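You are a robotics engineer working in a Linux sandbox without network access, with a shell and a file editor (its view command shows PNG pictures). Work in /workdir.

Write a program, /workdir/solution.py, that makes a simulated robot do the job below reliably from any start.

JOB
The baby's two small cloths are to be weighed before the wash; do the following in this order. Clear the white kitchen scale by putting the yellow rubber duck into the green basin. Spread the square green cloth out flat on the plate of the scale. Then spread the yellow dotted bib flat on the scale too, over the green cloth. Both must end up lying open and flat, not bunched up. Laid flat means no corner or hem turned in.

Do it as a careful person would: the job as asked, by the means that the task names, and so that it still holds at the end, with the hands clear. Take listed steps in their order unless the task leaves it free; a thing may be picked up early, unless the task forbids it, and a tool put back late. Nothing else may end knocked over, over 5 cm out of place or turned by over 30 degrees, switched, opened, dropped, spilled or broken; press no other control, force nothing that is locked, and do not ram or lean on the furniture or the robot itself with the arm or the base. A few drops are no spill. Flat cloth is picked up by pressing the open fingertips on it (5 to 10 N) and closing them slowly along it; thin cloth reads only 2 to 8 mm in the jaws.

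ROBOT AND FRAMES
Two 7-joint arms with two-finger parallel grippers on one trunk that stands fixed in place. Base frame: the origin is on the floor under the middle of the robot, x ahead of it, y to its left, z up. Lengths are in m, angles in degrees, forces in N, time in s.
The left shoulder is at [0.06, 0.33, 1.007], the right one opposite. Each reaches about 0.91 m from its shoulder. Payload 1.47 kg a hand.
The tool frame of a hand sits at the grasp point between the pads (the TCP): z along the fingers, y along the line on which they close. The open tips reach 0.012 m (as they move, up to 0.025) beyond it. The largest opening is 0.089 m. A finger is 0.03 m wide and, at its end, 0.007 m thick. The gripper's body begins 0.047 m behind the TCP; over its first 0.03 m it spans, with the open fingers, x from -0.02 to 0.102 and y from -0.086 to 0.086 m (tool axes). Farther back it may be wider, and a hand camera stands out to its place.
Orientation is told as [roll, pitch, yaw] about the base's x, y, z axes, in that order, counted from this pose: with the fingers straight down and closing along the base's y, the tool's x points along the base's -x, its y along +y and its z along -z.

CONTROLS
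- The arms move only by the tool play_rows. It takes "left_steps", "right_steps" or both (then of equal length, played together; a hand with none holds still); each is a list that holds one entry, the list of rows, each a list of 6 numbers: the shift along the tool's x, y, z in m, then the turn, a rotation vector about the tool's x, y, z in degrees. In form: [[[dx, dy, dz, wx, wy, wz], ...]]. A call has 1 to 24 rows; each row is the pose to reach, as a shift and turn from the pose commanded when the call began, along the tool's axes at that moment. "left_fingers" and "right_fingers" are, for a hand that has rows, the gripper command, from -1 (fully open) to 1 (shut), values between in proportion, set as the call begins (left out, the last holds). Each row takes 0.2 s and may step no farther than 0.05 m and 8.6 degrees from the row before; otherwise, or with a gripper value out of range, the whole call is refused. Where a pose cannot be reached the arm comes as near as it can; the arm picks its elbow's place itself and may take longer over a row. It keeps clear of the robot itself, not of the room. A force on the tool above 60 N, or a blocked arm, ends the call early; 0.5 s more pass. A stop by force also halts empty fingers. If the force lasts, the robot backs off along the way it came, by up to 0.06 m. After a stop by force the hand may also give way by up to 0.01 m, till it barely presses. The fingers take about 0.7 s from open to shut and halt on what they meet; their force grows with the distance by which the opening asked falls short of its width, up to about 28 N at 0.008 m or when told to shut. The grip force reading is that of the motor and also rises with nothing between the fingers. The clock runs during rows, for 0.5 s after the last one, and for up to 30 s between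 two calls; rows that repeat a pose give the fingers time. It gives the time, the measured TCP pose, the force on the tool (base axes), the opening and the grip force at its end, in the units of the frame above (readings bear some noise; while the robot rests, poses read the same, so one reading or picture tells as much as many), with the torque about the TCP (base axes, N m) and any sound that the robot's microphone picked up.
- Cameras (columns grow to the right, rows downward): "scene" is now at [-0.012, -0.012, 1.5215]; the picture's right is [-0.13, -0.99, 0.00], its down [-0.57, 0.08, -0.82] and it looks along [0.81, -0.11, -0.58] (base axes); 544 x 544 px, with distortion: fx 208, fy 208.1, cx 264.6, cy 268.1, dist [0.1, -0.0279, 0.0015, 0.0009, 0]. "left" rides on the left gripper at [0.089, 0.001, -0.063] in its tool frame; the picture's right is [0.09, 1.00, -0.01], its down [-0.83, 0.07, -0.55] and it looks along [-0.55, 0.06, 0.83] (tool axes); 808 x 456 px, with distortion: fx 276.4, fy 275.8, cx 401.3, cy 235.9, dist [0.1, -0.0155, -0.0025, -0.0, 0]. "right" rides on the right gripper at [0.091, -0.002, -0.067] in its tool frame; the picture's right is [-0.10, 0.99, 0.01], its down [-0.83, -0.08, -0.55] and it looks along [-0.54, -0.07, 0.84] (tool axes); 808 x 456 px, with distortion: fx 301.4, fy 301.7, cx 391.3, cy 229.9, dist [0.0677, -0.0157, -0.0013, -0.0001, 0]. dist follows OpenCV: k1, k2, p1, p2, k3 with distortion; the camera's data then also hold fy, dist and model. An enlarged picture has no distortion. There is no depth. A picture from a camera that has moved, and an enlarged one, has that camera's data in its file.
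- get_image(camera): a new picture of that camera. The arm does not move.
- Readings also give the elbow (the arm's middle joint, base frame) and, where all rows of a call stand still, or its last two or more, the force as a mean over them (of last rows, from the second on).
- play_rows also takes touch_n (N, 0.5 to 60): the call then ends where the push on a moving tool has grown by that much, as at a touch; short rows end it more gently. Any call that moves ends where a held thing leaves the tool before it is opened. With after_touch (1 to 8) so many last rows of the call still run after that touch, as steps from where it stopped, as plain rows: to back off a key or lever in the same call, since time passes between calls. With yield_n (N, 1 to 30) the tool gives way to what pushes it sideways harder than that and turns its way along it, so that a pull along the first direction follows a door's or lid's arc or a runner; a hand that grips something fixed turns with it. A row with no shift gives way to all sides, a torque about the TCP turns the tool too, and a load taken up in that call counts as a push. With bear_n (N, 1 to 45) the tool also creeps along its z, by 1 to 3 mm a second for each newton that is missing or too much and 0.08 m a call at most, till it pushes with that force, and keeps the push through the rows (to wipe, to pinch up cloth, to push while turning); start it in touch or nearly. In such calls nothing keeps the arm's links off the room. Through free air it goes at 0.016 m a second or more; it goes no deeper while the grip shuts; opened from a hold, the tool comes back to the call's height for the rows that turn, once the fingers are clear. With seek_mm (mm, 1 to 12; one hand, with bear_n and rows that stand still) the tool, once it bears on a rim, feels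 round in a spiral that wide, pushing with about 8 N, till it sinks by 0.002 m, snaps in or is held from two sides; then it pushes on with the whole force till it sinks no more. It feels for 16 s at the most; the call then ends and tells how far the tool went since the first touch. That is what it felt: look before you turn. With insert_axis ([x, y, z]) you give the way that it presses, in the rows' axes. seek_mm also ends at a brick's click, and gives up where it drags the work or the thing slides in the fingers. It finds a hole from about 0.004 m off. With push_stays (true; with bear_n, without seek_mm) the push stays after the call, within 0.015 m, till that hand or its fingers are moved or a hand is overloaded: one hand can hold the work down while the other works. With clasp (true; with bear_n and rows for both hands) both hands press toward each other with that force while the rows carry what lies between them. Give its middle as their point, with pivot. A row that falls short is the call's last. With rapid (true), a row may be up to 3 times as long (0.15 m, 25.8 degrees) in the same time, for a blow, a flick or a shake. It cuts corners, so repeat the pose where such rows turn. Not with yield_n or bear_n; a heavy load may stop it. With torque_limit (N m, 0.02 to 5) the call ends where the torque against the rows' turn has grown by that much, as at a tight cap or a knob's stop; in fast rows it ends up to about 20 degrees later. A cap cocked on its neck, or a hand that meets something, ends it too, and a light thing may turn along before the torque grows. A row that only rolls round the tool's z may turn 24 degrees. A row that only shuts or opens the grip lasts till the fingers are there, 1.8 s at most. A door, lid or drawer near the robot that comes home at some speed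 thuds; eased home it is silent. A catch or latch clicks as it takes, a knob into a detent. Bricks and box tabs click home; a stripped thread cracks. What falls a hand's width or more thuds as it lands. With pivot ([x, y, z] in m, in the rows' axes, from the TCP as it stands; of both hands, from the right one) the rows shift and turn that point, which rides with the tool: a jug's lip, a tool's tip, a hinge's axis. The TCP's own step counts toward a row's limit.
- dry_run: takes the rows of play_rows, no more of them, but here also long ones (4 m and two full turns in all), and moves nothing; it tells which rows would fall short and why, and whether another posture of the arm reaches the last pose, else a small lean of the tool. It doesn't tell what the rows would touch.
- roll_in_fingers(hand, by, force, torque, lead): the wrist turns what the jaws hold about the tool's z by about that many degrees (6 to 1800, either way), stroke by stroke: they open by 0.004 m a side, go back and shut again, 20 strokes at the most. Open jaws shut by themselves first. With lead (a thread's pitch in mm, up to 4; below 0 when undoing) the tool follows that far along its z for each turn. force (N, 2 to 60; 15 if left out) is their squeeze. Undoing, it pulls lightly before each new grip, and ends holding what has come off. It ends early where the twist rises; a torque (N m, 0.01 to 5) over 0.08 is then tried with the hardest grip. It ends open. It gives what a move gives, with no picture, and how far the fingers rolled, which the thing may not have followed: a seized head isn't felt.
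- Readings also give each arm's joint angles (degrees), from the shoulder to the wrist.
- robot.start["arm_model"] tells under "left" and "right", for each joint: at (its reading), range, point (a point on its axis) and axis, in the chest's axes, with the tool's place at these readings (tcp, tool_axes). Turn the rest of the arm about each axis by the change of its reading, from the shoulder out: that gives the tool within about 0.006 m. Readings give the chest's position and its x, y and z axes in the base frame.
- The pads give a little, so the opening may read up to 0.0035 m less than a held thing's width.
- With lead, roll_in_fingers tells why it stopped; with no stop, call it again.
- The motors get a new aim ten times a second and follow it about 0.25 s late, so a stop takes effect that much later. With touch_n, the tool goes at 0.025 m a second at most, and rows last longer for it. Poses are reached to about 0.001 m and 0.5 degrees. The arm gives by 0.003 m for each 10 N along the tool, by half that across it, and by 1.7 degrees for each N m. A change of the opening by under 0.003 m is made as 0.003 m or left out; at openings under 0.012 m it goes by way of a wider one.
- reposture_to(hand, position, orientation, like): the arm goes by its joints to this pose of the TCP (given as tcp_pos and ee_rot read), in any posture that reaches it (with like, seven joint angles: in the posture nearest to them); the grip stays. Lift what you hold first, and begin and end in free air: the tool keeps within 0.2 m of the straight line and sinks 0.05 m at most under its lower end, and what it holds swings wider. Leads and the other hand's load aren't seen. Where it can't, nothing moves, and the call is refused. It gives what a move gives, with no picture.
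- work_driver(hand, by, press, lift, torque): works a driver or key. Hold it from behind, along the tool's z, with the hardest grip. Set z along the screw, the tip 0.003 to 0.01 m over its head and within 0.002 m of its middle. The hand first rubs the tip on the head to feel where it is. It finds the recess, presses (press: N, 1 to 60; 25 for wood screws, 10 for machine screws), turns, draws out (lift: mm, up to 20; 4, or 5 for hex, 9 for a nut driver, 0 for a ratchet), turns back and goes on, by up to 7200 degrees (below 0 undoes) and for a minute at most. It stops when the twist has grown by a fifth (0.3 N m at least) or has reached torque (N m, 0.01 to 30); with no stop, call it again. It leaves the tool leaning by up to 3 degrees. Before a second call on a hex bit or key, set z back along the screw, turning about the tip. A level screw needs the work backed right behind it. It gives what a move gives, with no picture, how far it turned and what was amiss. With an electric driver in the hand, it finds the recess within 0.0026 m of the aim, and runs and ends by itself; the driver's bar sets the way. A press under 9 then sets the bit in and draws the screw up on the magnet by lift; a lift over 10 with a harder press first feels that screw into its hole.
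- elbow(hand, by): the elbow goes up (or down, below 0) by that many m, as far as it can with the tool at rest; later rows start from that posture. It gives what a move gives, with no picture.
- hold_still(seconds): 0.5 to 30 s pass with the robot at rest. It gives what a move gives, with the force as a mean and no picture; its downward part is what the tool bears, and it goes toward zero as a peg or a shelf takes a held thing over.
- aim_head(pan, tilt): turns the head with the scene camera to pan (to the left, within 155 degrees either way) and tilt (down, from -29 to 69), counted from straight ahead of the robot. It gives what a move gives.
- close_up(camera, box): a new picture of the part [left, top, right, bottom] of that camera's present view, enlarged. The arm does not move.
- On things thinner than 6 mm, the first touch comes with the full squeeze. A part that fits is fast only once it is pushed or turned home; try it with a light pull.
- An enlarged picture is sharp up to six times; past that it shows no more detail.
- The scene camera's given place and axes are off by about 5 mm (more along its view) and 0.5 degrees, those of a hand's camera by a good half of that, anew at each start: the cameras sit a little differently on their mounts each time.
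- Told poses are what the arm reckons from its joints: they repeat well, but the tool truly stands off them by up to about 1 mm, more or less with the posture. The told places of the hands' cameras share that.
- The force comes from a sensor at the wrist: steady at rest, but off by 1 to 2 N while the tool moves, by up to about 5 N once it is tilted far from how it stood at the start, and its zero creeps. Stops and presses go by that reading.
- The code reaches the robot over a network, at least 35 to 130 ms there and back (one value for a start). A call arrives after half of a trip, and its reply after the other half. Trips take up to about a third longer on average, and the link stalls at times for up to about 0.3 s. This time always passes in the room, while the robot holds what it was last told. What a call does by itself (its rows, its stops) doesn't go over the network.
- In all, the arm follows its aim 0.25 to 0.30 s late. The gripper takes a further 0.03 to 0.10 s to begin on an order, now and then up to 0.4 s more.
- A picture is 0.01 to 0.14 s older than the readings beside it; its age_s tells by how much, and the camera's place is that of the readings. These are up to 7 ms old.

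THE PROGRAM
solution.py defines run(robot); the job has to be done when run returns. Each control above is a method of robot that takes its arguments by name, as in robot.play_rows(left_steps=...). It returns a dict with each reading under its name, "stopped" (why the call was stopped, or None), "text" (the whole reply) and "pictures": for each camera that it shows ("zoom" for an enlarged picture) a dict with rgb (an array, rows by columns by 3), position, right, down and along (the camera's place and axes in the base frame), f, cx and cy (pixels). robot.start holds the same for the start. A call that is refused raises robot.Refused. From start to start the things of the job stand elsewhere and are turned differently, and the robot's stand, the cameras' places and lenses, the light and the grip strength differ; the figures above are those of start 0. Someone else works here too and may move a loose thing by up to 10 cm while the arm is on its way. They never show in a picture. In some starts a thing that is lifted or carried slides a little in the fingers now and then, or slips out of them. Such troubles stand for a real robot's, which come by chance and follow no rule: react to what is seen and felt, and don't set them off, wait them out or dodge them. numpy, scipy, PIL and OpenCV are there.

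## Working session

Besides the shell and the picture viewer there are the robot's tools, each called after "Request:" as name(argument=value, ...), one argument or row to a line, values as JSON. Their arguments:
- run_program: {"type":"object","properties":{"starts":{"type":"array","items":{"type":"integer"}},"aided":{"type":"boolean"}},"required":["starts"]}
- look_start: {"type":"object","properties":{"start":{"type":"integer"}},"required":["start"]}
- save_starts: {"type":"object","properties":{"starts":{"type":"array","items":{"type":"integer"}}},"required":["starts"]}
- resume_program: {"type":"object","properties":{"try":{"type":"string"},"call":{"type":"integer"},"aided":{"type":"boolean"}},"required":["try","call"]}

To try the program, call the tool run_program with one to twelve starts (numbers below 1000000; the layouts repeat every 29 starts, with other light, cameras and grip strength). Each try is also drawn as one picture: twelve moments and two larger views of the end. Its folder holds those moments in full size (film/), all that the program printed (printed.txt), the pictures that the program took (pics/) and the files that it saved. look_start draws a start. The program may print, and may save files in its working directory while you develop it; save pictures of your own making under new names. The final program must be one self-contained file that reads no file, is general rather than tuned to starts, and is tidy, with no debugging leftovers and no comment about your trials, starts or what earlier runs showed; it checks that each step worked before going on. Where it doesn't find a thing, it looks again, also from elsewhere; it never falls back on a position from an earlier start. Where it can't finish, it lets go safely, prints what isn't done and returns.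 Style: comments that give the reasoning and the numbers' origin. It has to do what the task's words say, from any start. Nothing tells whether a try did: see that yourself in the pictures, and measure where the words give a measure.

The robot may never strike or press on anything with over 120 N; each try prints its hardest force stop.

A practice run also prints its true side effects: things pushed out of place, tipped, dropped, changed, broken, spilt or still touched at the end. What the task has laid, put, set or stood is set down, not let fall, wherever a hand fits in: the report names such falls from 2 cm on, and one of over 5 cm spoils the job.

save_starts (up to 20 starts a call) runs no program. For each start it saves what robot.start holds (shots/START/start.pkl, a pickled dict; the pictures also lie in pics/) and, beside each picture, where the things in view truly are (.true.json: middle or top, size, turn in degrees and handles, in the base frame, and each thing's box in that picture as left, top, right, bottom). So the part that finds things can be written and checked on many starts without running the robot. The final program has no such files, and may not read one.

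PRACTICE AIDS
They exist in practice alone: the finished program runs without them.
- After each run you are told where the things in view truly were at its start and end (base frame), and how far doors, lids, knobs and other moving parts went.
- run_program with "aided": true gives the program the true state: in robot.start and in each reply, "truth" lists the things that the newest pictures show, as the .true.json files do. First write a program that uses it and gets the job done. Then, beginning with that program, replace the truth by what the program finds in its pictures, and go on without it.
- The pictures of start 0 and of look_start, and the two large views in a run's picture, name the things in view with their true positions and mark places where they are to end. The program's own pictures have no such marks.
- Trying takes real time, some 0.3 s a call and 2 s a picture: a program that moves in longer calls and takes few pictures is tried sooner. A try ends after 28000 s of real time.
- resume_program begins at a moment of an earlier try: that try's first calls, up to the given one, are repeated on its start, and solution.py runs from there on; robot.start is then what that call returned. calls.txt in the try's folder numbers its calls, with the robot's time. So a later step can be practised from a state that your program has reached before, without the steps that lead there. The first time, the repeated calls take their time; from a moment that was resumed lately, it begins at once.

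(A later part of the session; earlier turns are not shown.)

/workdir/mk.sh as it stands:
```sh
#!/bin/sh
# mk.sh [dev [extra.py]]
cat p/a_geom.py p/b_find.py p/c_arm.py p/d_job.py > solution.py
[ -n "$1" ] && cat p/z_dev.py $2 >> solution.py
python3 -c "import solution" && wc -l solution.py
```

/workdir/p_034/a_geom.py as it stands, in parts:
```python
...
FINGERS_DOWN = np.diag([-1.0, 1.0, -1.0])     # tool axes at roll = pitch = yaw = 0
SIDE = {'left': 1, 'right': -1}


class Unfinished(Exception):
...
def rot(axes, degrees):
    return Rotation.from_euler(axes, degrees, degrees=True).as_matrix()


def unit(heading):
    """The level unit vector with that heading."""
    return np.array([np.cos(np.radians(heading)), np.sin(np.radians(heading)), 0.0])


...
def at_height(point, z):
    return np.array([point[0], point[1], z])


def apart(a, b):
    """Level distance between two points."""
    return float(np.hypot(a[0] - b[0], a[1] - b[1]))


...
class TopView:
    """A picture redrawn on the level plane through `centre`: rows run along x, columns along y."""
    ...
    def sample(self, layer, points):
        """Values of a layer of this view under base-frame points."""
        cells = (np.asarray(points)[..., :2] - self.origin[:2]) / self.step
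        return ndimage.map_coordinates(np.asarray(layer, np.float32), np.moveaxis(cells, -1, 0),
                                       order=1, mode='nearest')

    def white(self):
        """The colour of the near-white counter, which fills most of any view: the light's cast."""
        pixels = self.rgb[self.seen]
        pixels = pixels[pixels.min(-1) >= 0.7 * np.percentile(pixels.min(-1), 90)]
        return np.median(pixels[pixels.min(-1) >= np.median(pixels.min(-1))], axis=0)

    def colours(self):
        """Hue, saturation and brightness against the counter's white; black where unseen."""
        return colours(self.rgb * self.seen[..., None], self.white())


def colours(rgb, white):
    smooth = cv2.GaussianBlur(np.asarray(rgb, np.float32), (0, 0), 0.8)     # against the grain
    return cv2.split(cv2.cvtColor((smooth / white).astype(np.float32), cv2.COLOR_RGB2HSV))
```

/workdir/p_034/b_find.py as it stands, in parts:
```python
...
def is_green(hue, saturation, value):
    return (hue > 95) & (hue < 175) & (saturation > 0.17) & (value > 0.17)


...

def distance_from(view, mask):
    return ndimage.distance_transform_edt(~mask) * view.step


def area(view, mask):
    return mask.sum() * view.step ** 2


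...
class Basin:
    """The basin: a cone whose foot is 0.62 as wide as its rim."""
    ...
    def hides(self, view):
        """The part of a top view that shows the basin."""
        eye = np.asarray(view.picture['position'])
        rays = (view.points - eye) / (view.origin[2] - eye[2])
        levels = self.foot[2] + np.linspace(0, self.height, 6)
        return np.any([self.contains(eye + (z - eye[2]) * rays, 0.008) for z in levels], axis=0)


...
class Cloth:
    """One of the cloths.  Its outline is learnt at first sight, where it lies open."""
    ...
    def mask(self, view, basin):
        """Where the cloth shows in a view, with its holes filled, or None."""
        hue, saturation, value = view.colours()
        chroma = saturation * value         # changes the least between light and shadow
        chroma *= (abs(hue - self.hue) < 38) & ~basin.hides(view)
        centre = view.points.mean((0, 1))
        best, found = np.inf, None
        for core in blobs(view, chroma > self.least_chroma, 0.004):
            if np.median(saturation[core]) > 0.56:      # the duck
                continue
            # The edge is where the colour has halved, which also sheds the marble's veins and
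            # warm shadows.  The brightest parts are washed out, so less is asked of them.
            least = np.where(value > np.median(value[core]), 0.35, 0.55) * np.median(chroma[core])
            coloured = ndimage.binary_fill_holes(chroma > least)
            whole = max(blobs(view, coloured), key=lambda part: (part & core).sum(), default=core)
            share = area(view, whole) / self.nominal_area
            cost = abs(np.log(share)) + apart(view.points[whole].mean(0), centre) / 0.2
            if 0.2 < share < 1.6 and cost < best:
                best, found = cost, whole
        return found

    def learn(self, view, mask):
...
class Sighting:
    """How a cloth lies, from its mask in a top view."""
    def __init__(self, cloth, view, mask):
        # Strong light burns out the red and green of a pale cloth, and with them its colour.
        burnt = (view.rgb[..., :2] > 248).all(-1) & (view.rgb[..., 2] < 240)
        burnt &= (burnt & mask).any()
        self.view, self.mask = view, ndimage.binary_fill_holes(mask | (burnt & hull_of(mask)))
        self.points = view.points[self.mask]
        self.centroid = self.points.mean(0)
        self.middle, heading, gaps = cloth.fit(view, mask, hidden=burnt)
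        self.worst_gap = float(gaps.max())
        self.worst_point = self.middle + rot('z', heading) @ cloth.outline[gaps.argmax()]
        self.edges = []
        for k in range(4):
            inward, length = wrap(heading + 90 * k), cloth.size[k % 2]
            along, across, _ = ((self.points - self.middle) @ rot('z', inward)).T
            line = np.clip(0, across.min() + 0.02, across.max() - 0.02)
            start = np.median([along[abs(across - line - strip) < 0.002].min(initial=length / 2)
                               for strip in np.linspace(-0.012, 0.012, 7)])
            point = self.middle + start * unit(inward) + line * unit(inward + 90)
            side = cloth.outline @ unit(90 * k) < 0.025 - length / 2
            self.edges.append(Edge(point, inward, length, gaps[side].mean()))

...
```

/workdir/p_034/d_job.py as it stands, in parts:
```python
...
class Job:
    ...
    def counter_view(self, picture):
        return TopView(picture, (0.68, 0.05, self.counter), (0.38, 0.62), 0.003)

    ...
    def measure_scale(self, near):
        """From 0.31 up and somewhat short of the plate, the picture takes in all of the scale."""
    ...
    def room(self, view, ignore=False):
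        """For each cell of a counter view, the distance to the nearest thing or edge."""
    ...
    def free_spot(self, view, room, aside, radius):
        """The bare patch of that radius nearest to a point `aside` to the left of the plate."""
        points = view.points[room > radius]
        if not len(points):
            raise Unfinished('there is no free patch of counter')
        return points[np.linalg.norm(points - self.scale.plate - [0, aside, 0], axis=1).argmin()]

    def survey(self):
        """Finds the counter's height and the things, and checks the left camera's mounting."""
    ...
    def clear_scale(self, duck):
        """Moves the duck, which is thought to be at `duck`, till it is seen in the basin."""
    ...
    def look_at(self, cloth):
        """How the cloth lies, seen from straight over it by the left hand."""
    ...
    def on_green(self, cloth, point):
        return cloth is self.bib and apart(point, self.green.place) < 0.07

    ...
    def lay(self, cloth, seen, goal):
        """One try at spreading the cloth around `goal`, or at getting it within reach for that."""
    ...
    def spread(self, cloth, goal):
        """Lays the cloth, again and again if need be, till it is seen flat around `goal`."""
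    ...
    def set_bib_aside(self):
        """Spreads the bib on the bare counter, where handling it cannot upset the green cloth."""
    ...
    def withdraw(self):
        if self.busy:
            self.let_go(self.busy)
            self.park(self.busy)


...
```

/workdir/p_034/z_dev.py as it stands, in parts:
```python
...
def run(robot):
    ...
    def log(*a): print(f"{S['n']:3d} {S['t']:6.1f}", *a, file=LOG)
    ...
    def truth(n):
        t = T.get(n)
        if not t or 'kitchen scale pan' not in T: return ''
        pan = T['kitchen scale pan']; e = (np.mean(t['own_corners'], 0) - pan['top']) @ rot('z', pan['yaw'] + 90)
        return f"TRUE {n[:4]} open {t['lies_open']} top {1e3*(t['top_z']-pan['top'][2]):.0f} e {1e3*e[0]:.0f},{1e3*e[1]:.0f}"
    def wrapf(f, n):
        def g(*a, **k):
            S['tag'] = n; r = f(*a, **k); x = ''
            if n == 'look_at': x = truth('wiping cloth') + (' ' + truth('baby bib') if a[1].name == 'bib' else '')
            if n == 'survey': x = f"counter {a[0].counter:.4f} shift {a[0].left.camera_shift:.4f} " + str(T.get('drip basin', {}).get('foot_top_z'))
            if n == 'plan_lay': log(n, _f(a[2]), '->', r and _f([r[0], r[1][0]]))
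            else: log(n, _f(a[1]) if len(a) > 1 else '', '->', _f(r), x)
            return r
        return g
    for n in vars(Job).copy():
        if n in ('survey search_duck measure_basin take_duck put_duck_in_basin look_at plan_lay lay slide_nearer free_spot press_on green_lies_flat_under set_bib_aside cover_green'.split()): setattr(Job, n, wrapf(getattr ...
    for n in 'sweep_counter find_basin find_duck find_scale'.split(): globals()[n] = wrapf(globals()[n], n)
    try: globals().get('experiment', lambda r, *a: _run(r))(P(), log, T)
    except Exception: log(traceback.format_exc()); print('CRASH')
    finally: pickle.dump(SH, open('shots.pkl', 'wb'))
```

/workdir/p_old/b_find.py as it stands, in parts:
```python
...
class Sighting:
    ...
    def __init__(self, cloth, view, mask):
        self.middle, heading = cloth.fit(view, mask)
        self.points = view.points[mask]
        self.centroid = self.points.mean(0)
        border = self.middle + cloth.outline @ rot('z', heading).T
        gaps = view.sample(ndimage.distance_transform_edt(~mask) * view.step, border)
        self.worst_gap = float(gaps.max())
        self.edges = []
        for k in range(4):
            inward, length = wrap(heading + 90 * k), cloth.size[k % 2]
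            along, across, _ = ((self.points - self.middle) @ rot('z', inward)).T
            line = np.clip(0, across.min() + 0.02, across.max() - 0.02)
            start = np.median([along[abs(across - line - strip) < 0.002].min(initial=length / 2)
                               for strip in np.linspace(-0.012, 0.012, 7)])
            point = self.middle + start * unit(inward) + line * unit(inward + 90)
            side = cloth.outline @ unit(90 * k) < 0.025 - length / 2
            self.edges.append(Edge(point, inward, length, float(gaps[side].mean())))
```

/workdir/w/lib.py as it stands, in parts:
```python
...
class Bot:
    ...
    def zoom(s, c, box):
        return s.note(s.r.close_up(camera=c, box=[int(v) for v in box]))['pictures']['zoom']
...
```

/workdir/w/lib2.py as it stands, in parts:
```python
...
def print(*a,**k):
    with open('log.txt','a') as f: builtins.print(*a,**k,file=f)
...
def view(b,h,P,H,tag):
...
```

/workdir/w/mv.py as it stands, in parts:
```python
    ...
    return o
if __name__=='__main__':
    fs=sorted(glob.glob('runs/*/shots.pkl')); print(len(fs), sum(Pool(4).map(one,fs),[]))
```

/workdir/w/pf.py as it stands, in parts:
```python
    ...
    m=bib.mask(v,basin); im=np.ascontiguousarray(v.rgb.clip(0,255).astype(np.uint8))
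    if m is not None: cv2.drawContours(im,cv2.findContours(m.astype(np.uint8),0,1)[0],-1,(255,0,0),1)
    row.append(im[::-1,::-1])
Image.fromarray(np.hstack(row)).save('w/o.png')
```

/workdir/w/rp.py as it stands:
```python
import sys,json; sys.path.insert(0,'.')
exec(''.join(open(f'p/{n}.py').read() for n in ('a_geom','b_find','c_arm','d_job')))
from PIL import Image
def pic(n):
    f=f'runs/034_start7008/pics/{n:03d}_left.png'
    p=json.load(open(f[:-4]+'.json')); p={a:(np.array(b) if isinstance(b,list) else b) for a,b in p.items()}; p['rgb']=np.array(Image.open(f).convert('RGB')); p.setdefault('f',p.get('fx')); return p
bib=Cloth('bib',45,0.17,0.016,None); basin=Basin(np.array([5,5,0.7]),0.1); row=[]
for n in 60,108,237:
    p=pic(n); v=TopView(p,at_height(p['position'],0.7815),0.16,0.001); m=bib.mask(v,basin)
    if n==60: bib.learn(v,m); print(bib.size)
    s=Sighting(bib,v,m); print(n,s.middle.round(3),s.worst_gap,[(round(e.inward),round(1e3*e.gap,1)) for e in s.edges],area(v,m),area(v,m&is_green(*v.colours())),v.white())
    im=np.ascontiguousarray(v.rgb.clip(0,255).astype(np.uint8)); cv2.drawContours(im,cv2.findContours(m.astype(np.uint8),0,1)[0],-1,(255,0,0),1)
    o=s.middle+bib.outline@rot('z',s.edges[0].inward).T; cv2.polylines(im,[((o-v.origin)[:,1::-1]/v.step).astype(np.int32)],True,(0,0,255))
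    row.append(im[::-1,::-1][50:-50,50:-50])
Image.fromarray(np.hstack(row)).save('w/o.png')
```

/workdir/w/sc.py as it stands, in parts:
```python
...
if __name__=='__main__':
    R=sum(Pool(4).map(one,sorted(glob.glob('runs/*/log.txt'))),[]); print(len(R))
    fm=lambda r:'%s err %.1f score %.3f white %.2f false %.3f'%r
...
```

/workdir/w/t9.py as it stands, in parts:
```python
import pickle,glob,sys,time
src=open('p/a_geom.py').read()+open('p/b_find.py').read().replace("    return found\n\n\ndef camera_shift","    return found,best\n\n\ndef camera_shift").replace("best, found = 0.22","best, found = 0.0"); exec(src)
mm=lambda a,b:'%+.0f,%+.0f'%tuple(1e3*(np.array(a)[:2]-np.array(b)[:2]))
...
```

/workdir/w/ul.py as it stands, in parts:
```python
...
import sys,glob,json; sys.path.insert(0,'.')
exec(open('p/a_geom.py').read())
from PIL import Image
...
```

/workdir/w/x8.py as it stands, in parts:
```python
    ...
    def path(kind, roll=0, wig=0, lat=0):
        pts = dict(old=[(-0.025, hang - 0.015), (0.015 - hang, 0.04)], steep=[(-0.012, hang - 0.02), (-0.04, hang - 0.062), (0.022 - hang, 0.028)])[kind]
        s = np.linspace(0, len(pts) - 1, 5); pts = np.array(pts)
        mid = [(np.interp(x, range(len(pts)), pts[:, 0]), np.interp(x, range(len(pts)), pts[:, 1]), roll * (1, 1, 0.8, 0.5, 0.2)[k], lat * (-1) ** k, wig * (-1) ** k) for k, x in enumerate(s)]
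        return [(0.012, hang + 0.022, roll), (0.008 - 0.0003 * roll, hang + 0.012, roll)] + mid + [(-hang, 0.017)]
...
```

View /workdir/w/o.png

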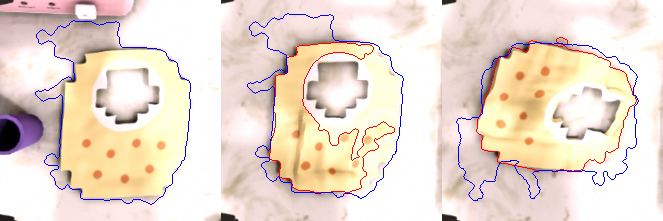

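```bash
cd /workdir && cat > w/bb0.py <<'E'
# collect overhead pictures of flat cloths with their true corners
import glob,pickle,re,json,numpy as np
from multiprocessing import Pool
from PIL import Image
exec(open('p/a_geom.py').read())
def one(f):
    out=[]; L={l.split()[0]:l.split()[3] for l in open(f) if ' look_at ' in l and len(l.split())>3}
    try: sh=pickle.load(open(f.replace('log.txt','shots.pkl'),'rb'))
    except Exception: return out
    got=set()
    for x in sh:
        if len(x)!=4 or x[0] not in L: continue
        n,p,t,tag=x; name={'bib':'baby bib','green':'wiping cloth'}.get(L[n])
        if name not in t or 'kitchen scale pan' not in t or 'drip basin' not in t: continue
        c=np.array(t[name]['own_corners']); on=apart(c.mean(0),t['kitchen scale pan']['top'])<0.05
        if t[name]['lies_open']<1 or t[name]['top_z']-c[:,2].min()>0.007 or (name,on) in got: continue
        got.add((name,on)); v=TopView(p,c.mean(0),0.16,0.001)
        out.append((f.split('/')[1].split('start')[1],L[n],on,p,c,t['drip basin']['centre']))
    return out
if __name__=='__main__':
    D={}
    for r in sum(Pool(4).map(one,sorted(glob.glob('runs/*/log.txt'))),[]): D[r[:3]]=r
    def pic(run,n):
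        fs=sorted(glob.glob(f'runs/{run}/pics/*_left.png')); f=fs[n] if n<0 else f'runs/{run}/pics/{n:03d}_left.png'
        p=json.load(open(f[:-4]+'.json')); p={a:(np.array(b) if isinstance(b,list) else b) for a,b in p.items()}; p['rgb']=np.array(Image.open(f).convert('RGB')); p.setdefault('f',p.get('fx')); return p
    R=list(D.values())
    R.append(('7008','bib',False,pic('034_start7008',60),np.array([[0.631, 0.198, 0.781], [0.633, 0.095, 0.781], [0.758, 0.091, 0.781], [0.756, 0.194, 0.781]]),[0.464,-0.252,0.826]))
    R.append(('7008b','bib',False,pic('034_start7008',108),np.array([[0.631, 0.198, 0.781], [0.633, 0.095, 0.781], [0.758, 0.091, 0.781], [0.756, 0.194, 0.781]])+[-0.19,0.035,0],[0.464,-0.252,0.826]))
    pickle.dump(R,open('w/bb.pkl','wb')); print(len(R),len({r[0] for r in R}))
    for r in R:
        if r[1]=='bib' and not r[2]:
            v=TopView(r[3],r[4].mean(0),0.16,0.001); b=np.median(v.rgb[110:150,125:195].reshape(-1,3),0)
            if v.white().max()>235 or v.white().max()<150 or np.ptp(v.white())>18: print(r[0],v.white().round(),b.round())
    v=TopView(R[-2][3],R[-2][4].mean(0),0.16,0.001)
    for ij in (250,215),(255,180),(190,235),(160,90),(150,105),(120,160),(150,215),(60,60),(280,60): print(ij,v.rgb[ij].round(),end=' ')
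E
python3 w/bb0.py
```

```text
127 34
10 [243. 226. 209.] [226. 186. 109.]
14 [210. 192. 166.] [225. 196. 128.]
3 [237. 232. 211.] [186. 171. 100.]
12 [171. 168. 144.] [187. 180. 103.]
13 [237. 242. 227.] [174. 168.  93.]
15 [216. 205. 181.] [192. 167. 111.]
2 [224. 205. 199.] [200. 166. 115.]
0 [201. 184. 177.] [201. 176. 101.]
18 [176. 181. 156.] [209. 204. 129.]
30 [204. 195. 180.] [162. 151.  79.]
32 [210. 196. 184.] [172. 143.  87.]
35 [242. 228. 238.] [218. 191. 140.]
37 [207. 189. 177.] [191. 166.  97.]
45 [183. 185. 162.] [194. 172.  97.]
23 [220. 222. 197.] [203. 197. 115.]
103 [160. 151. 140.] [183. 164. 100.]
67 [224. 228. 197.] [226. 222. 146.]
96 [210. 202. 190.] [254. 226. 159.]
7008 [255. 255. 255.] [255. 227. 163.]
7008b [255. 255. 255.] [255. 254. 203.]
(250, 215) [195. 170. 156.] (255, 180) [214. 191. 185.] (190, 235) [216. 196. 187.] (160, 90) [255. 255. 255.] (150, 105) [253. 254. 215.] (120, 160) [255. 232. 170.] (150, 215) [254. 222. 157.] (60, 60) [54. 45. 40.] (280, 60) [255. 255. 254.] 
```

```bash
cd /workdir && cat > w/ed.py <<'E'
def sub(f, a, b):
    s = open(f).read(); assert s.count(a) == 1, (f, a, s.count(a)); open(f, 'w').write(s.replace(a, b))
A = 'p/a_geom.py'
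sub(A, "        pixels = self.rgb[self.seen]\n", "        pixels = self.rgb[self.seen & (self.rgb.max(-1) < BURNT_OUT)]\n")
sub(A, '''        return colours(self.rgb * self.seen[..., None], self.white())


def colours(rgb, white):
    smooth = cv2.GaussianBlur(np.asarray(rgb, np.float32), (0, 0), 0.8)     # against the grain
    return cv2.split(cv2.cvtColor((smooth / white).astype(np.float32), cv2.COLOR_RGB2HSV))
''', '''        balanced = self.rgb * self.seen[..., None] / self.white()
        # A burnt-out channel may be any brighter; it is read so that the pixel is nearest to white.
        balanced = np.where(self.rgb < BURNT_OUT, balanced, balanced.max(-1, keepdims=True))
        smooth = cv2.GaussianBlur(balanced.astype(np.float32), (0, 0), 0.8)     # against the grain
        return cv2.split(cv2.cvtColor(smooth, cv2.COLOR_RGB2HSV))
''')
sub(A, "SIDE = {'left': 1, 'right': -1}\n", "SIDE = {'left': 1, 'right': -1}\nBURNT_OUT = 248                               # a channel's full scale, less the grain\n")
sub('p/b_find.py', "(view.rgb[..., :2] > 248)", "(view.rgb[..., :2] > BURNT_OUT)")
E
python3 w/ed.py; grep -n "[^.]colours(" p/[a-d]_*.py; cat > w/bb.py <<'E'
import sys,pickle,numpy as np
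from multiprocessing import Pool
from PIL import Image
def load(d):
    g={}; exec(''.join(open(f'{d}/{n}.py').read() for n in ('a_geom','b_find','c_arm','d_job')),g); return g
OLD,NEW=load('p_034'),load(sys.argv[1]); R=pickle.load(open('w/bb.pkl','rb')); cv2=OLD['cv2']
CASTS=np.array([(1,.9,.87),(1,.92,.79),(1,.94,.98),(.97,1,.86),(.88,.94,1),(1,1,1)])
class Rb: start={}
def cloth(g,n): return getattr(g['Job'](Rb),n)
def one(i):
    s,n,on,p,c,b=R[i]; out=[]; foot=np.array(b)-[0,0,0.047]
    v=OLD['TopView'](p,c.mean(0),0.16,0.001); w=v.white()
    g=NEW if s.startswith('7008') else OLD
    ref=cloth(g,n).mask(g['TopView'](p,c.mean(0),0.16,0.001),g['Basin'](foot,0.118))
    if ref is None: return out
    for level in (0,150,270,310,340)[:1 if s.startswith('7008') else 5]:
        q=p if not level else dict(p,rgb=(p['rgb']*(level*CASTS[(i+level//10)%6]/w)).clip(0,255).astype(np.uint8))
        v=NEW['TopView'](q,c.mean(0),0.16,0.001); m=cloth(NEW,n).mask(v,NEW['Basin'](foot,0.118))
        im=np.ascontiguousarray(v.rgb.clip(0,255).astype(np.uint8))
        if m is None: e=(99,99)
        else:
            e=(1e3*OLD['distance_from'](v,ref)[m].max(),1e3*OLD['distance_from'](v,m)[ref].max()); cv2.drawContours(im,cv2.findContours(m.astype(np.uint8),0,1)[0],-1,(255,0,0),1)
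        im=np.ascontiguousarray(im[::-1,::-1][65:-65,65:-65]); cv2.putText(im,f'{s} {level} {e[0]:.0f}/{e[1]:.0f}',(3,12),0,0.4,(0,0,255),1)
        out.append((n,on,level,e,im))
    return out
if __name__=='__main__':
    O=sum(Pool(4).map(one,range(len(R))),[])
    for n in 'green','bib':
        for level in 0,150,270,310,340:
            E=np.array([o[3] for o in O if o[0]==n and o[2]==level]); print(n,level,len(E),'out>5:',(E[:,0]>5).sum(),'bite>5:',(E[:,1]>5).sum(),'none',(E[:,0]==99).sum(),end=' | ')
        print()
    bad=sorted([o for o in O if max(o[3])>5],key=lambda o:o[2]); bad=[bad[int(k)][4] for k in np.linspace(0,len(bad)-1,14)]
    Image.fromarray(np.vstack([np.hstack(bad[:7]),np.hstack(bad[7:])])).save('w/o.png')
E
export OMP_NUM_THREADS=1; python3 w/bb.py p_034; python3 w/bb.py p
```

```text
p/a_geom.py:104:    def colours(self):
green 0 64 out>5: 0 bite>5: 0 none 0 | green 150 64 out>5: 0 bite>5: 0 none 0 | green 270 64 out>5: 0 bite>5: 0 none 0 | green 310 64 out>5: 0 bite>5: 8 none 0 | green 340 64 out>5: 0 bite>5: 20 none 0 | 
bib 0 63 out>5: 0 bite>5: 0 none 0 | bib 150 61 out>5: 0 bite>5: 0 none 0 | bib 270 61 out>5: 5 bite>5: 22 none 4 | bib 310 61 out>5: 20 bite>5: 47 none 15 | bib 340 61 out>5: 34 bite>5: 57 none 17 | 
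green 0 64 out>5: 0 bite>5: 0 none 0 | green 150 64 out>5: 0 bite>5: 0 none 0 | green 270 64 out>5: 0 bite>5: 0 none 0 | green 310 64 out>5: 0 bite>5: 11 none 0 | green 340 64 out>5: 4 bite>5: 31 none 4 | 
bib 0 63 out>5: 2 bite>5: 0 none 0 | bib 150 61 out>5: 0 bite>5: 0 none 0 | bib 270 61 out>5: 4 bite>5: 24 none 4 | bib 310 61 out>5: 11 bite>5: 44 none 11 | bib 340 61 out>5: 23 bite>5: 58 none 23 | 
```

View /workdir/w/o.png

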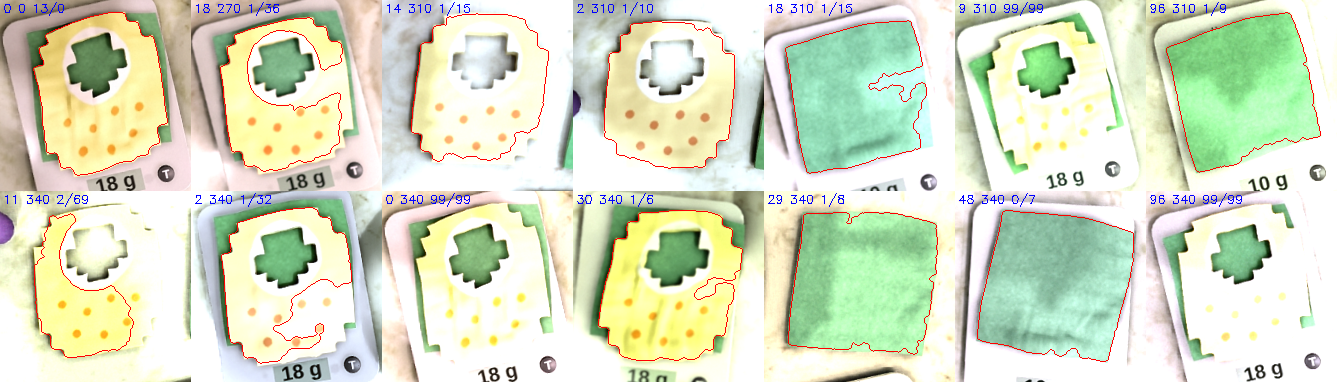

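```bash
cd /workdir && cat > w/ed.py <<'E'
def sub(f, a, b):
    s = open(f).read(); assert s.count(a) == 1, (f, a, s.count(a)); open(f, 'w').write(s.replace(a, b))
B = 'p/b_find.py'
sub(B, '''        chroma *= (abs(hue - self.hue) < 38) & ~basin.hides(view)
''', '''        chroma *= (abs(hue - self.hue) < 38) & ~basin.hides(view)
        chroma *= np.where(view.rgb[..., 1] < BURNT_OUT, 1, 1.6)      # part of it is cut off there
''')
sub('w/bb.py', "        im=np.ascontiguousarray(im[::-1,::-1][65:-65,65:-65])", """        if m is not None:
            good=cloth(NEW,n); good.learn(v,ref); new=cloth(NEW,n); new.learn(v,m)
            e=(e[0],1e3*NEW['Sighting'](good,v,m).worst_gap,1e3*abs(np.sort(good.size)-np.sort(new.size)).max()*(not on))
        else: e=(99,99,0)
        im=np.ascontiguousarray(im[::-1,::-1][65:-65,65:-65])""")
sub('w/bb.py', "'bite>5:',(E[:,1]>5).sum(),", "'gap>6:',(E[:,1]>6.5).sum(),'>12',(E[:,1]>12).sum(),'size>5',(E[:,2]>5).sum(),")
sub('w/bb.py', "(0,150,270,310,340)[", "(0,270,310)[")
sub('w/bb.py', "in 0,150,270,310,340:", "in 0,270,310:")
sub('w/bb.py', "max(o[3])>5]", "max(o[3])>7]")
E
python3 w/ed.py; export OMP_NUM_THREADS=1; python3 w/bb.py p_034; python3 w/bb.py p; python3 w/rp.py >w/rp.txt; cut -c1-60 w/rp.txt; python3 w/bb.py p >/dev/null; python3 - <<'E'
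import pickle,numpy as np
exec(open('p/a_geom.py').read())
o=[]
for s,n,on,p,c,b in pickle.load(open('w/bb.pkl','rb')):
    if n=='bib':
        v=TopView(p,c.mean(0),0.16,0.001); x=v.rgb[110:150,125:195].reshape(-1,3); o.append((round(float(np.percentile(x[:,2],90))),round(float((x[:,1]>248).mean()),2),s,on,round(float(p['rgb'].mean()))))
o.sort(reverse=True); print(o[:6],o[-3:])
E
```

```text
green 0 64 out>5: 0 gap>6: 0 >12 0 size>5 0 none 0 | green 270 64 out>5: 0 gap>6: 0 >12 0 size>5 0 none 0 | green 310 64 out>5: 0 gap>6: 3 >12 3 size>5 0 none 0 | 
bib 0 63 out>5: 0 gap>6: 0 >12 0 size>5 0 none 0 | bib 270 61 out>5: 5 gap>6: 10 >12 9 size>5 4 none 4 | bib 310 61 out>5: 20 gap>6: 32 >12 26 size>5 11 none 15 | 
green 0 64 out>5: 0 gap>6: 0 >12 0 size>5 0 none 0 | green 270 64 out>5: 0 gap>6: 0 >12 0 size>5 0 none 0 | green 310 64 out>5: 0 gap>6: 9 >12 4 size>5 0 none 0 | 
bib 0 63 out>5: 2 gap>6: 0 >12 0 size>5 0 none 0 | bib 270 61 out>5: 3 gap>6: 8 >12 7 size>5 5 none 2 | bib 310 61 out>5: 12 gap>6: 28 >12 21 size>5 8 none 12 | 
[0.14591284 0.12727115]
60 [0.698 0.14  0.782] 0.0008778776973485947 [(-1, np.float3
108 [0.499 0.175 0.782] 0.005406416021287441 [(-2, np.float3
237 [0.507 0.175 0.782] 0.013877593912184238 [(79, np.float3
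[(234, 0.65, '7008b', False, 180), (190, 0.0, '9', True, 132), (189, 0.14, '5', False, 163), (182, 0.31, '0', True, 149), (180, 0.02, '10', True, 148), (179, 0.0, '29', False, 159)] [(99, 0.0, '13', False, 160), (92, 0.0, '32', False, 151), (85, 0.0, '30', False, 141)]
```

View /workdir/w/o.png

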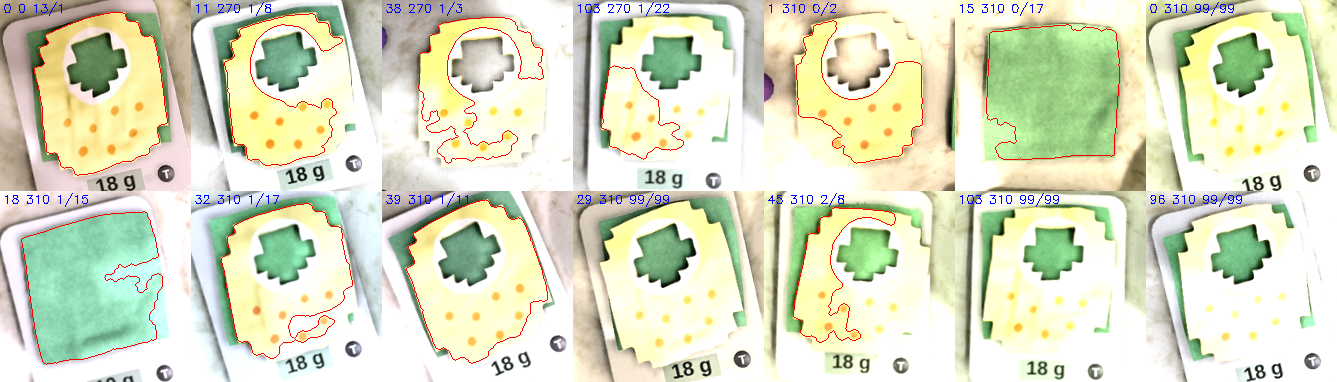

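```bash
cd /workdir && cat > w/rg.py <<'E'
import sys,glob,json,numpy as np
from multiprocessing import Pool
from PIL import Image
def load(d):
    g={}; exec(''.join(open(f'{d}/{n}.py').read() for n in ('a_geom','b_find','c_arm','d_job')),g); return g
G=load('p_034'),load('p')
class Rb: start={}
def pic(f):
    p=json.load(open(f[:-4]+'.json')); p={a:(np.array(b) if isinstance(b,list) else b) for a,b in p.items()}; p['rgb']=np.array(Image.open(f).convert('RGB')); p.setdefault('f',p.get('fx')); return p
def one(d):
    L=sorted(glob.glob(d+'/pics/*_left.png')); z=G[0]['sweep_counter'](pic(L[1]),pic(L[2])); p=pic(sorted(glob.glob(d+'/pics/*zoom.png'))[0]); res=[]
    for g in G:
        j=g['Job'](Rb); j.counter=z; b=g['find_basin'](p,(0.66,0),z,(0.42,0.65)); v=j.counter_view(p)
        dk=g['find_duck'](p,(0.66,0.05,z+0.05),(0.36,0.6),0.003); r=[b.foot,dk and dk[0]]
        for c in j.green,j.bib: m=c.mask(v,b); r.append(None if m is None else v.points[m].mean(0))
        j.scale=g['find_scale'](pic(L[3]),dk[0]+[-0.03,-0.01,0],z); r.append(j.scale and j.scale.plate); r.append(j.scale and j.free_spot(v,j.room(v),0.17,0.07))
        for f in sorted(glob.glob(d+'/pics/*_right.png'))[1:6]:
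            q=pic(f); a=g['find_basin'](q,b.foot,z); k=g['find_duck'](q,g['at_height'](q['position'],z+0.05),0.2); r+=[a and a.foot,k and k[0]]
        res.append(r)
    return [(d[5:],i,'lost' if b is None else 'gained' if a is None else round(1e3*G[0]['apart'](a,b))) for i,(a,b) in enumerate(zip(*res)) if (a is None)!=(b is None) or (a is not None and G[0]['apart'](a,b)>0.0045)]
if __name__=='__main__':
    ds=sorted(glob.glob('runs/03[0234]_*')+glob.glob('runs/025_*')); print(len(ds),sum(Pool(4).map(one,ds),[]))
E
OMP_NUM_THREADS=1 python3 w/rg.py; awk 'length>100{print FILENAME": "FNR": "length}' p/[a-d]_*.py; ./mk.sh
```

```text
32 []
1098 solution.py
```

Request:
run_program(
  starts=[7008],
)

```text
start 7008: the program ran to its end; ended at 1155 s after 575 calls; force stops 0; side effects: none; picture: runs/035_start7008/film.png
truly, at the start (base frame, m): rubber duck middle [0.506, -0.022, 0.831], turned -93.0 degrees; drip basin middle [0.464, -0.252, 0.826], turned -95.0 degrees; wiping cloth middle [0.683, -0.021, 0.781], its own corners [[0.624, 0.057, 0.781], [0.609, -0.076, 0.781], [0.739, -0.095, 0.783], [0.755, 0.037, 0.781]], 100% lying open; kitchen scale pan top [0.506, -0.022, 0.795], turned -93.0 degrees; baby bib middle [0.693, 0.144, 0.781], its own corners [[0.631, 0.198, 0.781], [0.633, 0.095, 0.781], [0.758, 0.091, 0.781], [0.756, 0.194, 0.781]], 100% lying open; kitchen scale tare button middle [0.403, -0.07, 0.796], slid to -0.0 (shut 0.0, open 0.002); baby clothes washer timer middle [0.65, -0.326, 0.816], turned to 0.0 degrees (shut 0.0, open 270.0); kitchen scale middle [0.489, -0.021, 0.786], turned -93.0 degrees; baby clothes washer lid middle [0.8, -0.332, 1.029], turned to -0.0 degrees (shut 0.0, open 100.0)
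truly, at the end (base frame, m): rubber duck middle [0.465, -0.244, 0.818], turned -93.0 degrees; drip basin middle [0.464, -0.252, 0.826], turned -95.0 degrees; wiping cloth middle [0.511, -0.022, 0.798], its own corners [[0.445, 0.048, 0.798], [0.441, -0.083, 0.798], [0.571, -0.09, 0.801], [0.575, 0.04, 0.798]], 100% lying open; kitchen scale pan top [0.506, -0.022, 0.795], turned -93.0 degrees; baby bib middle [0.504, -0.025, 0.803], its own corners [[0.446, 0.03, 0.803], [0.445, -0.07, 0.803], [0.564, -0.079, 0.803], [0.569, 0.018, 0.804]], 100% lying open; baby clothes washer timer middle [0.65, -0.326, 0.816], turned to 0.0 degrees (shut 0.0, open 270.0); teething ring middle [0.673, 0.398, 0.784]; folded glasses middle [0.708, 0.532, 0.798], turned -92.0 degrees; baby clothes washer lid middle [0.8, -0.332, 1.029], turned to -0.0 degrees (shut 0.0, open 100.0); heated roller middle [0.69, 0.244, 0.807], turned -126.0 degrees; kitchen scale tare button middle [0.403, -0.07, 0.796], slid to -0.0 (shut 0.0, open 0.002); heated roller middle [0.743, 0.318, 0.807], turned -92.0 degrees
truly, parts that move: kitchen scale tare button slides from 0 (shut) to 2 (open) mm: -0 at the start, -0 to -0 on the way, -0 at the end; baby clothes washer timer turns from 0 (shut) to 270 (open) degrees: 0 at the start, 0 to 0 on the way, 0 at the end; baby clothes washer lid turns from 0 (shut) to 100 (open) degrees: -0 at the start, -0 to -0 on the way, -0 at the end; roller heater switch turns from 0 (shut) to 18 (open) degrees: -0 at the start, -0 to -0 on the way, -0 at the end; top right drawer unit drawer slides from 0 (shut) to 478 (open) mm: 0 at the start, 0 to 0 on the way, 0 at the end; second right drawer unit drawer slides from 0 (shut) to 478 (open) mm: 0 at the start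, 0 to 0 on the way, 0 at the end; ultrasonic cleaner start button slides from 0 (shut) to 4 (open) mm: -0 at the start, -0 to -0 on the way, -0 at the end; right counter cupboard door turns from 0 (shut) to 108 (open) degrees: 0 at the start, 0 to 0 on the way, 0 at the end
Stopped: the bib does not come to lie flat.
Not done: spread the bib flat over the green cloth.
```

```bash
cd /workdir && cat > w/rp.py <<'E'
import sys,json,glob; sys.path.insert(0,'.')
exec(''.join(open(f'p/{n}.py').read() for n in ('a_geom','b_find','c_arm','d_job')))
from PIL import Image
def pic(f):
    p=json.load(open(f[:-4]+'.json')); p={a:(np.array(b) if isinstance(b,list) else b) for a,b in p.items()}; p['rgb']=np.array(Image.open(f).convert('RGB')); p.setdefault('f',p.get('fx')); return p
bib=Cloth('bib',45,0.17,0.016,None); basin=Basin(np.array([5,5,0.7]),0.1); row=[]
for f in sorted(glob.glob('runs/035_start7008/pics/*_left.png')):
    n=int(f.split('/')[-1][:3]); p=pic(f)
    if n<58 or p['position'][2]<1.0 or p['position'][2]>1.08: continue
    if bib.outline is None:
        if apart(p['position'],(0.693,0.144))<0.03: v=TopView(p,at_height(p['position'],0.7815),0.16,0.001); bib.learn(v,bib.mask(v,basin)); print(n,bib.size)
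        continue
    if apart(p['position'],(0.506,-0.022))>0.04: continue
    v=TopView(p,at_height(p['position'],0.803),0.16,0.001); m=bib.mask(v,basin)
    im=np.ascontiguousarray(v.rgb.clip(0,255).astype(np.uint8))
    if area(v,is_green(*v.colours())[90:230,90:230])>0.012: continue
    if m is not None:
        s=Sighting(bib,v,m); print(n,s.middle.round(3),round(s.worst_gap,4),area(v,m),v.white().round(),round(p['rgb'].mean()))
        cv2.drawContours(im,cv2.findContours(m.astype(np.uint8),0,1)[0],-1,(255,0,0),1)
        o=s.middle+bib.outline@rot('z',s.edges[0].inward).T; cv2.polylines(im,[((o-v.origin)[:,1::-1]/v.step).astype(np.int32)],True,(0,0,255))
    row.append(im[::-1,::-1][55:-55,55:-55])
Image.fromarray(np.hstack(row[:2]+row[-4:])).save('w/o.png')
for f in sorted(glob.glob('runs/035_start7008/pics/0[0-4]*_right.png')): p=pic(f); print(TopView(p,at_height(p['position'],0.78),0.16,0.002).white().round(),round(p['rgb'].mean()),end='; ')
E
python3 w/rp.py
```

```text
60 [0.14622109 0.12709   ]
80 [ 0.507 -0.029  0.803] 0.0181 0.011529 [236. 216. 212.] 176
90 [ 0.517 -0.031  0.803] 0.0189 0.010721999999999999 [239. 219. 213.] 178
99 [ 0.526 -0.032  0.803] 0.0185 0.009705 [238. 218. 210.] 185
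101 [ 0.525 -0.032  0.803] 0.019 0.010157 [240. 219. 212.] 185
194 [ 0.508 -0.035  0.803] 0.0177 0.0059169999999999995 [238. 218. 210.] 187
197 [ 0.508 -0.031  0.803] 0.0151 0.014541 [239. 218. 214.] 178
199 [ 0.508 -0.035  0.803] 0.0169 0.014404 [239. 219. 214.] 178
210 [ 0.517 -0.039  0.803] 0.0199 0.01062 [239. 219. 213.] 179
219 [ 0.527 -0.039  0.803] 0.0187 0.009234 [237. 218. 210.] 185
221 [ 0.527 -0.039  0.803] 0.0195 0.010367 [240. 219. 213.] 183
332 [ 0.513 -0.027  0.803] 0.0172 0.013071999999999999 [241. 220. 213.] 185
340 [ 0.523 -0.023  0.803] 0.0145 0.011266 [238. 218. 213.] 180
349 [ 0.532 -0.024  0.803] 0.0145 0.011404 [233. 213. 209.] 175
351 [ 0.533 -0.03   0.803] 0.0142 0.010546999999999999 [241. 220. 214.] 184
428 [ 0.512 -0.038  0.803] 0.0197 0.004024 [238. 218. 209.] 189
433 [ 0.51  -0.033  0.803] 0.0158 0.014955 [232. 212. 210.] 173
435 [ 0.509 -0.038  0.803] 0.0186 0.006722 [238. 218. 210.] 185
441 [ 0.51  -0.033  0.803] 0.0145 0.014997 [234. 214. 211.] 175
449 [ 0.516 -0.039  0.803] 0.0152 0.009123 [239. 219. 211.] 182
451 [ 0.516 -0.039  0.803] 0.0148 0.008957999999999999 [240. 219. 213.] 181
537 [ 0.511 -0.028  0.803] 0.014 0.014152 [239. 219. 211.] 186
545 [ 0.509 -0.031  0.803] 0.0188 0.006227 [237. 219. 211.] 188
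547 [ 0.509 -0.032  0.803] 0.0158 0.005144 [236. 218. 209.] 185
552 [ 0.509 -0.032  0.803] 0.0164 0.004824 [237. 218. 210.] 186
557 [ 0.509 -0.031  0.803] 0.0164 0.007989 [240. 220. 213.] 183
559 [ 0.509 -0.031  0.803] 0.0161 0.009547 [237. 218. 210.] 182
603 [ 0.503 -0.026  0.803] 0.0115 0.014364 [240. 219. 213.] 180
611 [ 0.503 -0.028  0.803] 0.011 0.015309999999999999 [237. 216. 212.] 177
620 [ 0.509 -0.026  0.803] 0.0141 0.009314 [236. 218. 209.] 186
628 [ 0.509 -0.03   0.803] 0.0135 0.013618 [237. 218. 210.] 186
[234. 226. 204.] 118; [222. 214. 193.] 111; [227. 218. 199.] 134; [202. 194. 178.] 124; [226. 217. 199.] 104; [224. 215. 195.] 114; 
```

View /workdir/w/o.png

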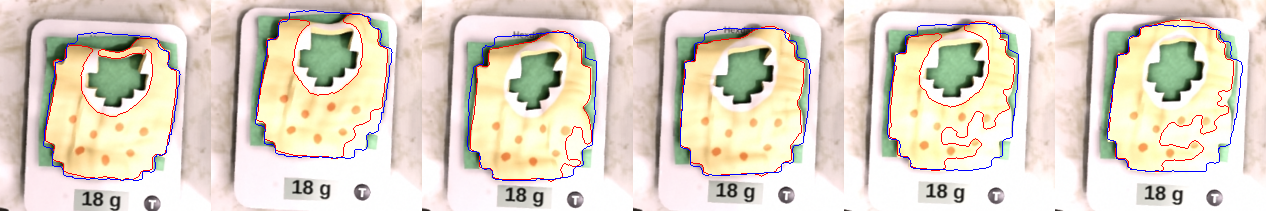

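```bash
cd /workdir && cat > w/ed.py <<'E'
def sub(f, a, b):
    s = open(f).read(); assert s.count(a) == 1, (f, a, s.count(a)); open(f, 'w').write(s.replace(a, b))
B = 'p/b_find.py'
sub(B, '''        # Strong light burns out the red and green of a pale cloth, and with them its colour.
        burnt = (view.rgb[..., :2] > BURNT_OUT).all(-1) & (view.rgb[..., 2] < 240)
''', '''        # Strong light burns out the red and green of a pale cloth, and with them its colour.  Its
        # best-lit part is up to 1.4 times as bright as the rest, which may even make it pure white.
        blue = view.rgb[..., 2]
        burnt = (view.rgb[..., :2] > BURNT_OUT).all(-1)
        burnt &= blue < max(240, 1.4 * np.median(blue[mask]))
''')
sub('w/rp.py', "print(n,s.middle.round(3),round(s.worst_gap,4),area(v,m),v.white().round(),round(p['rgb'].mean()))", "print(f'{n}:g{1e3*s.worst_gap:.0f}/b{np.median(v.rgb[m,2]):.0f}',end=' ')")
sub('w/rp.py', "row[:2]+row[-4:]", "[row[k] for k in (4,5,10,14,15,20)]")
E
python3 w/ed.py; python3 w/rp.py | cut -c1-460
```

```text
60 [0.14622109 0.12709   ]
80:g16/b192 90:g19/b191 99:g12/b200 101:g18/b206 194:g12/b195 197:g6/b199 199:g9/b193 210:g17/b198 219:g7/b198 221:g9/b205 332:g7/b198 340:g13/b196 349:g14/b184 351:g13/b200 428:g9/b196 433:g8/b195 435:g9/b199 441:g7/b194 449:g7/b201 451:g9/b204 537:g4/b197 545:g10/b199 547:g9/b192 552:g9/b192 557:g7/b202 559:g9/b200 603:g13/b188 611:g11/b186 620:g10/b201 628:g6/b195 [234. 226. 204.] 118; [222. 214. 193.] 111; [227. 218. 199.] 134; [202. 194. 178.] 124; [2
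```

View /workdir/w/o.png

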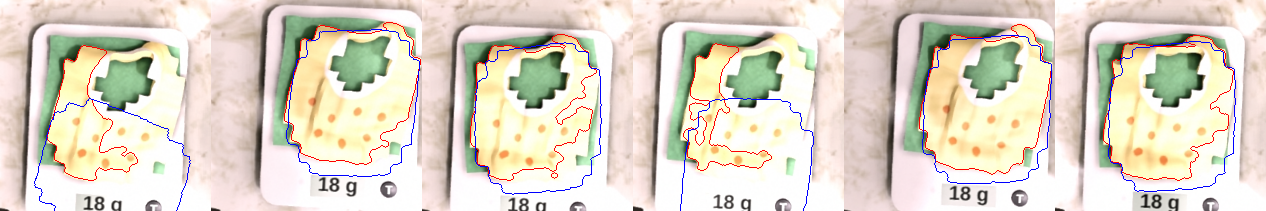

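```bash
cd /workdir && cat > w/ed.py <<'E'
def sub(f, a, b):
    s = open(f).read(); assert s.count(a) == 1, (f, a, s.count(a)); open(f, 'w').write(s.replace(a, b))
B = 'p/b_find.py'
sub(B, '''        # Strong light burns out the red and green of a pale cloth, and with them its colour.  Its
        # best-lit part is up to 1.4 times as bright as the rest, which may even make it pure white.
        blue = view.rgb[..., 2]
        burnt = (view.rgb[..., :2] > BURNT_OUT).all(-1)
        burnt &= blue < max(240, 1.4 * np.median(blue[mask]))
''', '''        # Strong light burns out the red and green of a pale cloth, and with them its colour.
        blue = view.rgb[..., 2]
        burnt = (view.rgb[..., :2] > BURNT_OUT).all(-1) & (blue < 240)
''')
sub(B, '''        self.worst_gap = float(gaps.max())
        self.worst_point = self.middle + rot('z', heading) @ cloth.outline[gaps.argmax()]
''', '''        border = self.middle + cloth.outline @ rot('z', heading).T
        # Its best-lit part is up to 1.4 times as bright as the rest: if that is white, so be it.
        if 1.4 * np.median(blue[mask]) > BURNT_OUT:
            gaps *= view.sample(blue, border) < 240
        self.worst_gap, self.worst_point = float(gaps.max()), border[gaps.argmax()]
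''')
sub(B, "        # Its best-lit part is up to 1.4 times as bright as the rest: if that is white, so be it.\n",
       "        # Its best-lit part, up to 1.4 times as bright as the rest, may even show as pure white.\n")
E
python3 w/ed.py; python3 w/rp.py | cut -c1-400; cat > w/x4.py <<'E'

def experiment(robot, log, T):
    job = Job(robot); way = laying_way; best = Job.best_edges; V = dict(v=0)
    def lw(hang, to_hem, height, both_ways):
        w = way(hang, to_hem, height, both_ways)
        if both_ways and V['v'] == 1: w = w[:8] + [(a + 0.014, u) for a, u in w[8:13]] + w[13:]
        return w
    def be(self, cloth, seen):
        e = best(self, cloth, seen)
        if cloth is self.bib and V.get('on'):
            h, s, v = seen.view.colours(); neck = seen.view.points[seen.mask & (s * v < 0.08)].mean(0) - seen.middle
            e = sorted(seen.edges, key=lambda x: (neck @ unit(x.inward)) * (1 if V['v'] == 2 else -1))
        return e
    globals()['laying_way'] = lw; Job.best_edges = be
    try:
        job.clear_scale(job.survey()); job.measure_scale(job.scale.plate)
        for k, v in enumerate([1, 0, 1, 0, 1, 2, 2, 2]):
            if k: job.set_bib_aside()
            job.spread(job.green, job.scale.plate + 0.005 * unit(job.scale.heading))
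            for _ in range(4):
                seen = job.look_at(job.bib)
                if job.on_green(job.bib, job.bib.place): break
                V.update(v=v, on=1); job.lay(job.bib, seen, job.green.place); V.update(v=0, on=0)
            log('VAR', v)
    except Unfinished as e: log('UNF', e)
    job.withdraw()
E
./mk.sh dev w/x4.py
```

```text
60 [0.14622109 0.12709   ]
80:g18/b192 90:g19/b191 99:g19/b200 101:g19/b206 194:g18/b195 197:g15/b199 199:g17/b193 210:g20/b198 219:g19/b198 221:g20/b205 332:g17/b198 340:g15/b196 349:g14/b184 351:g14/b200 428:g17/b196 433:g16/b195 435:g19/b199 441:g15/b194 449:g15/b201 451:g15/b204 537:g14/b197 545:g19/b199 547:g16/b192 552:g16/b192 557:g16/b202 559:g16/b200 603:g12/b188 611:g11/b186 620:g14/b201 628:g10/b195 [234. 226. 20
1179 solution.py
```

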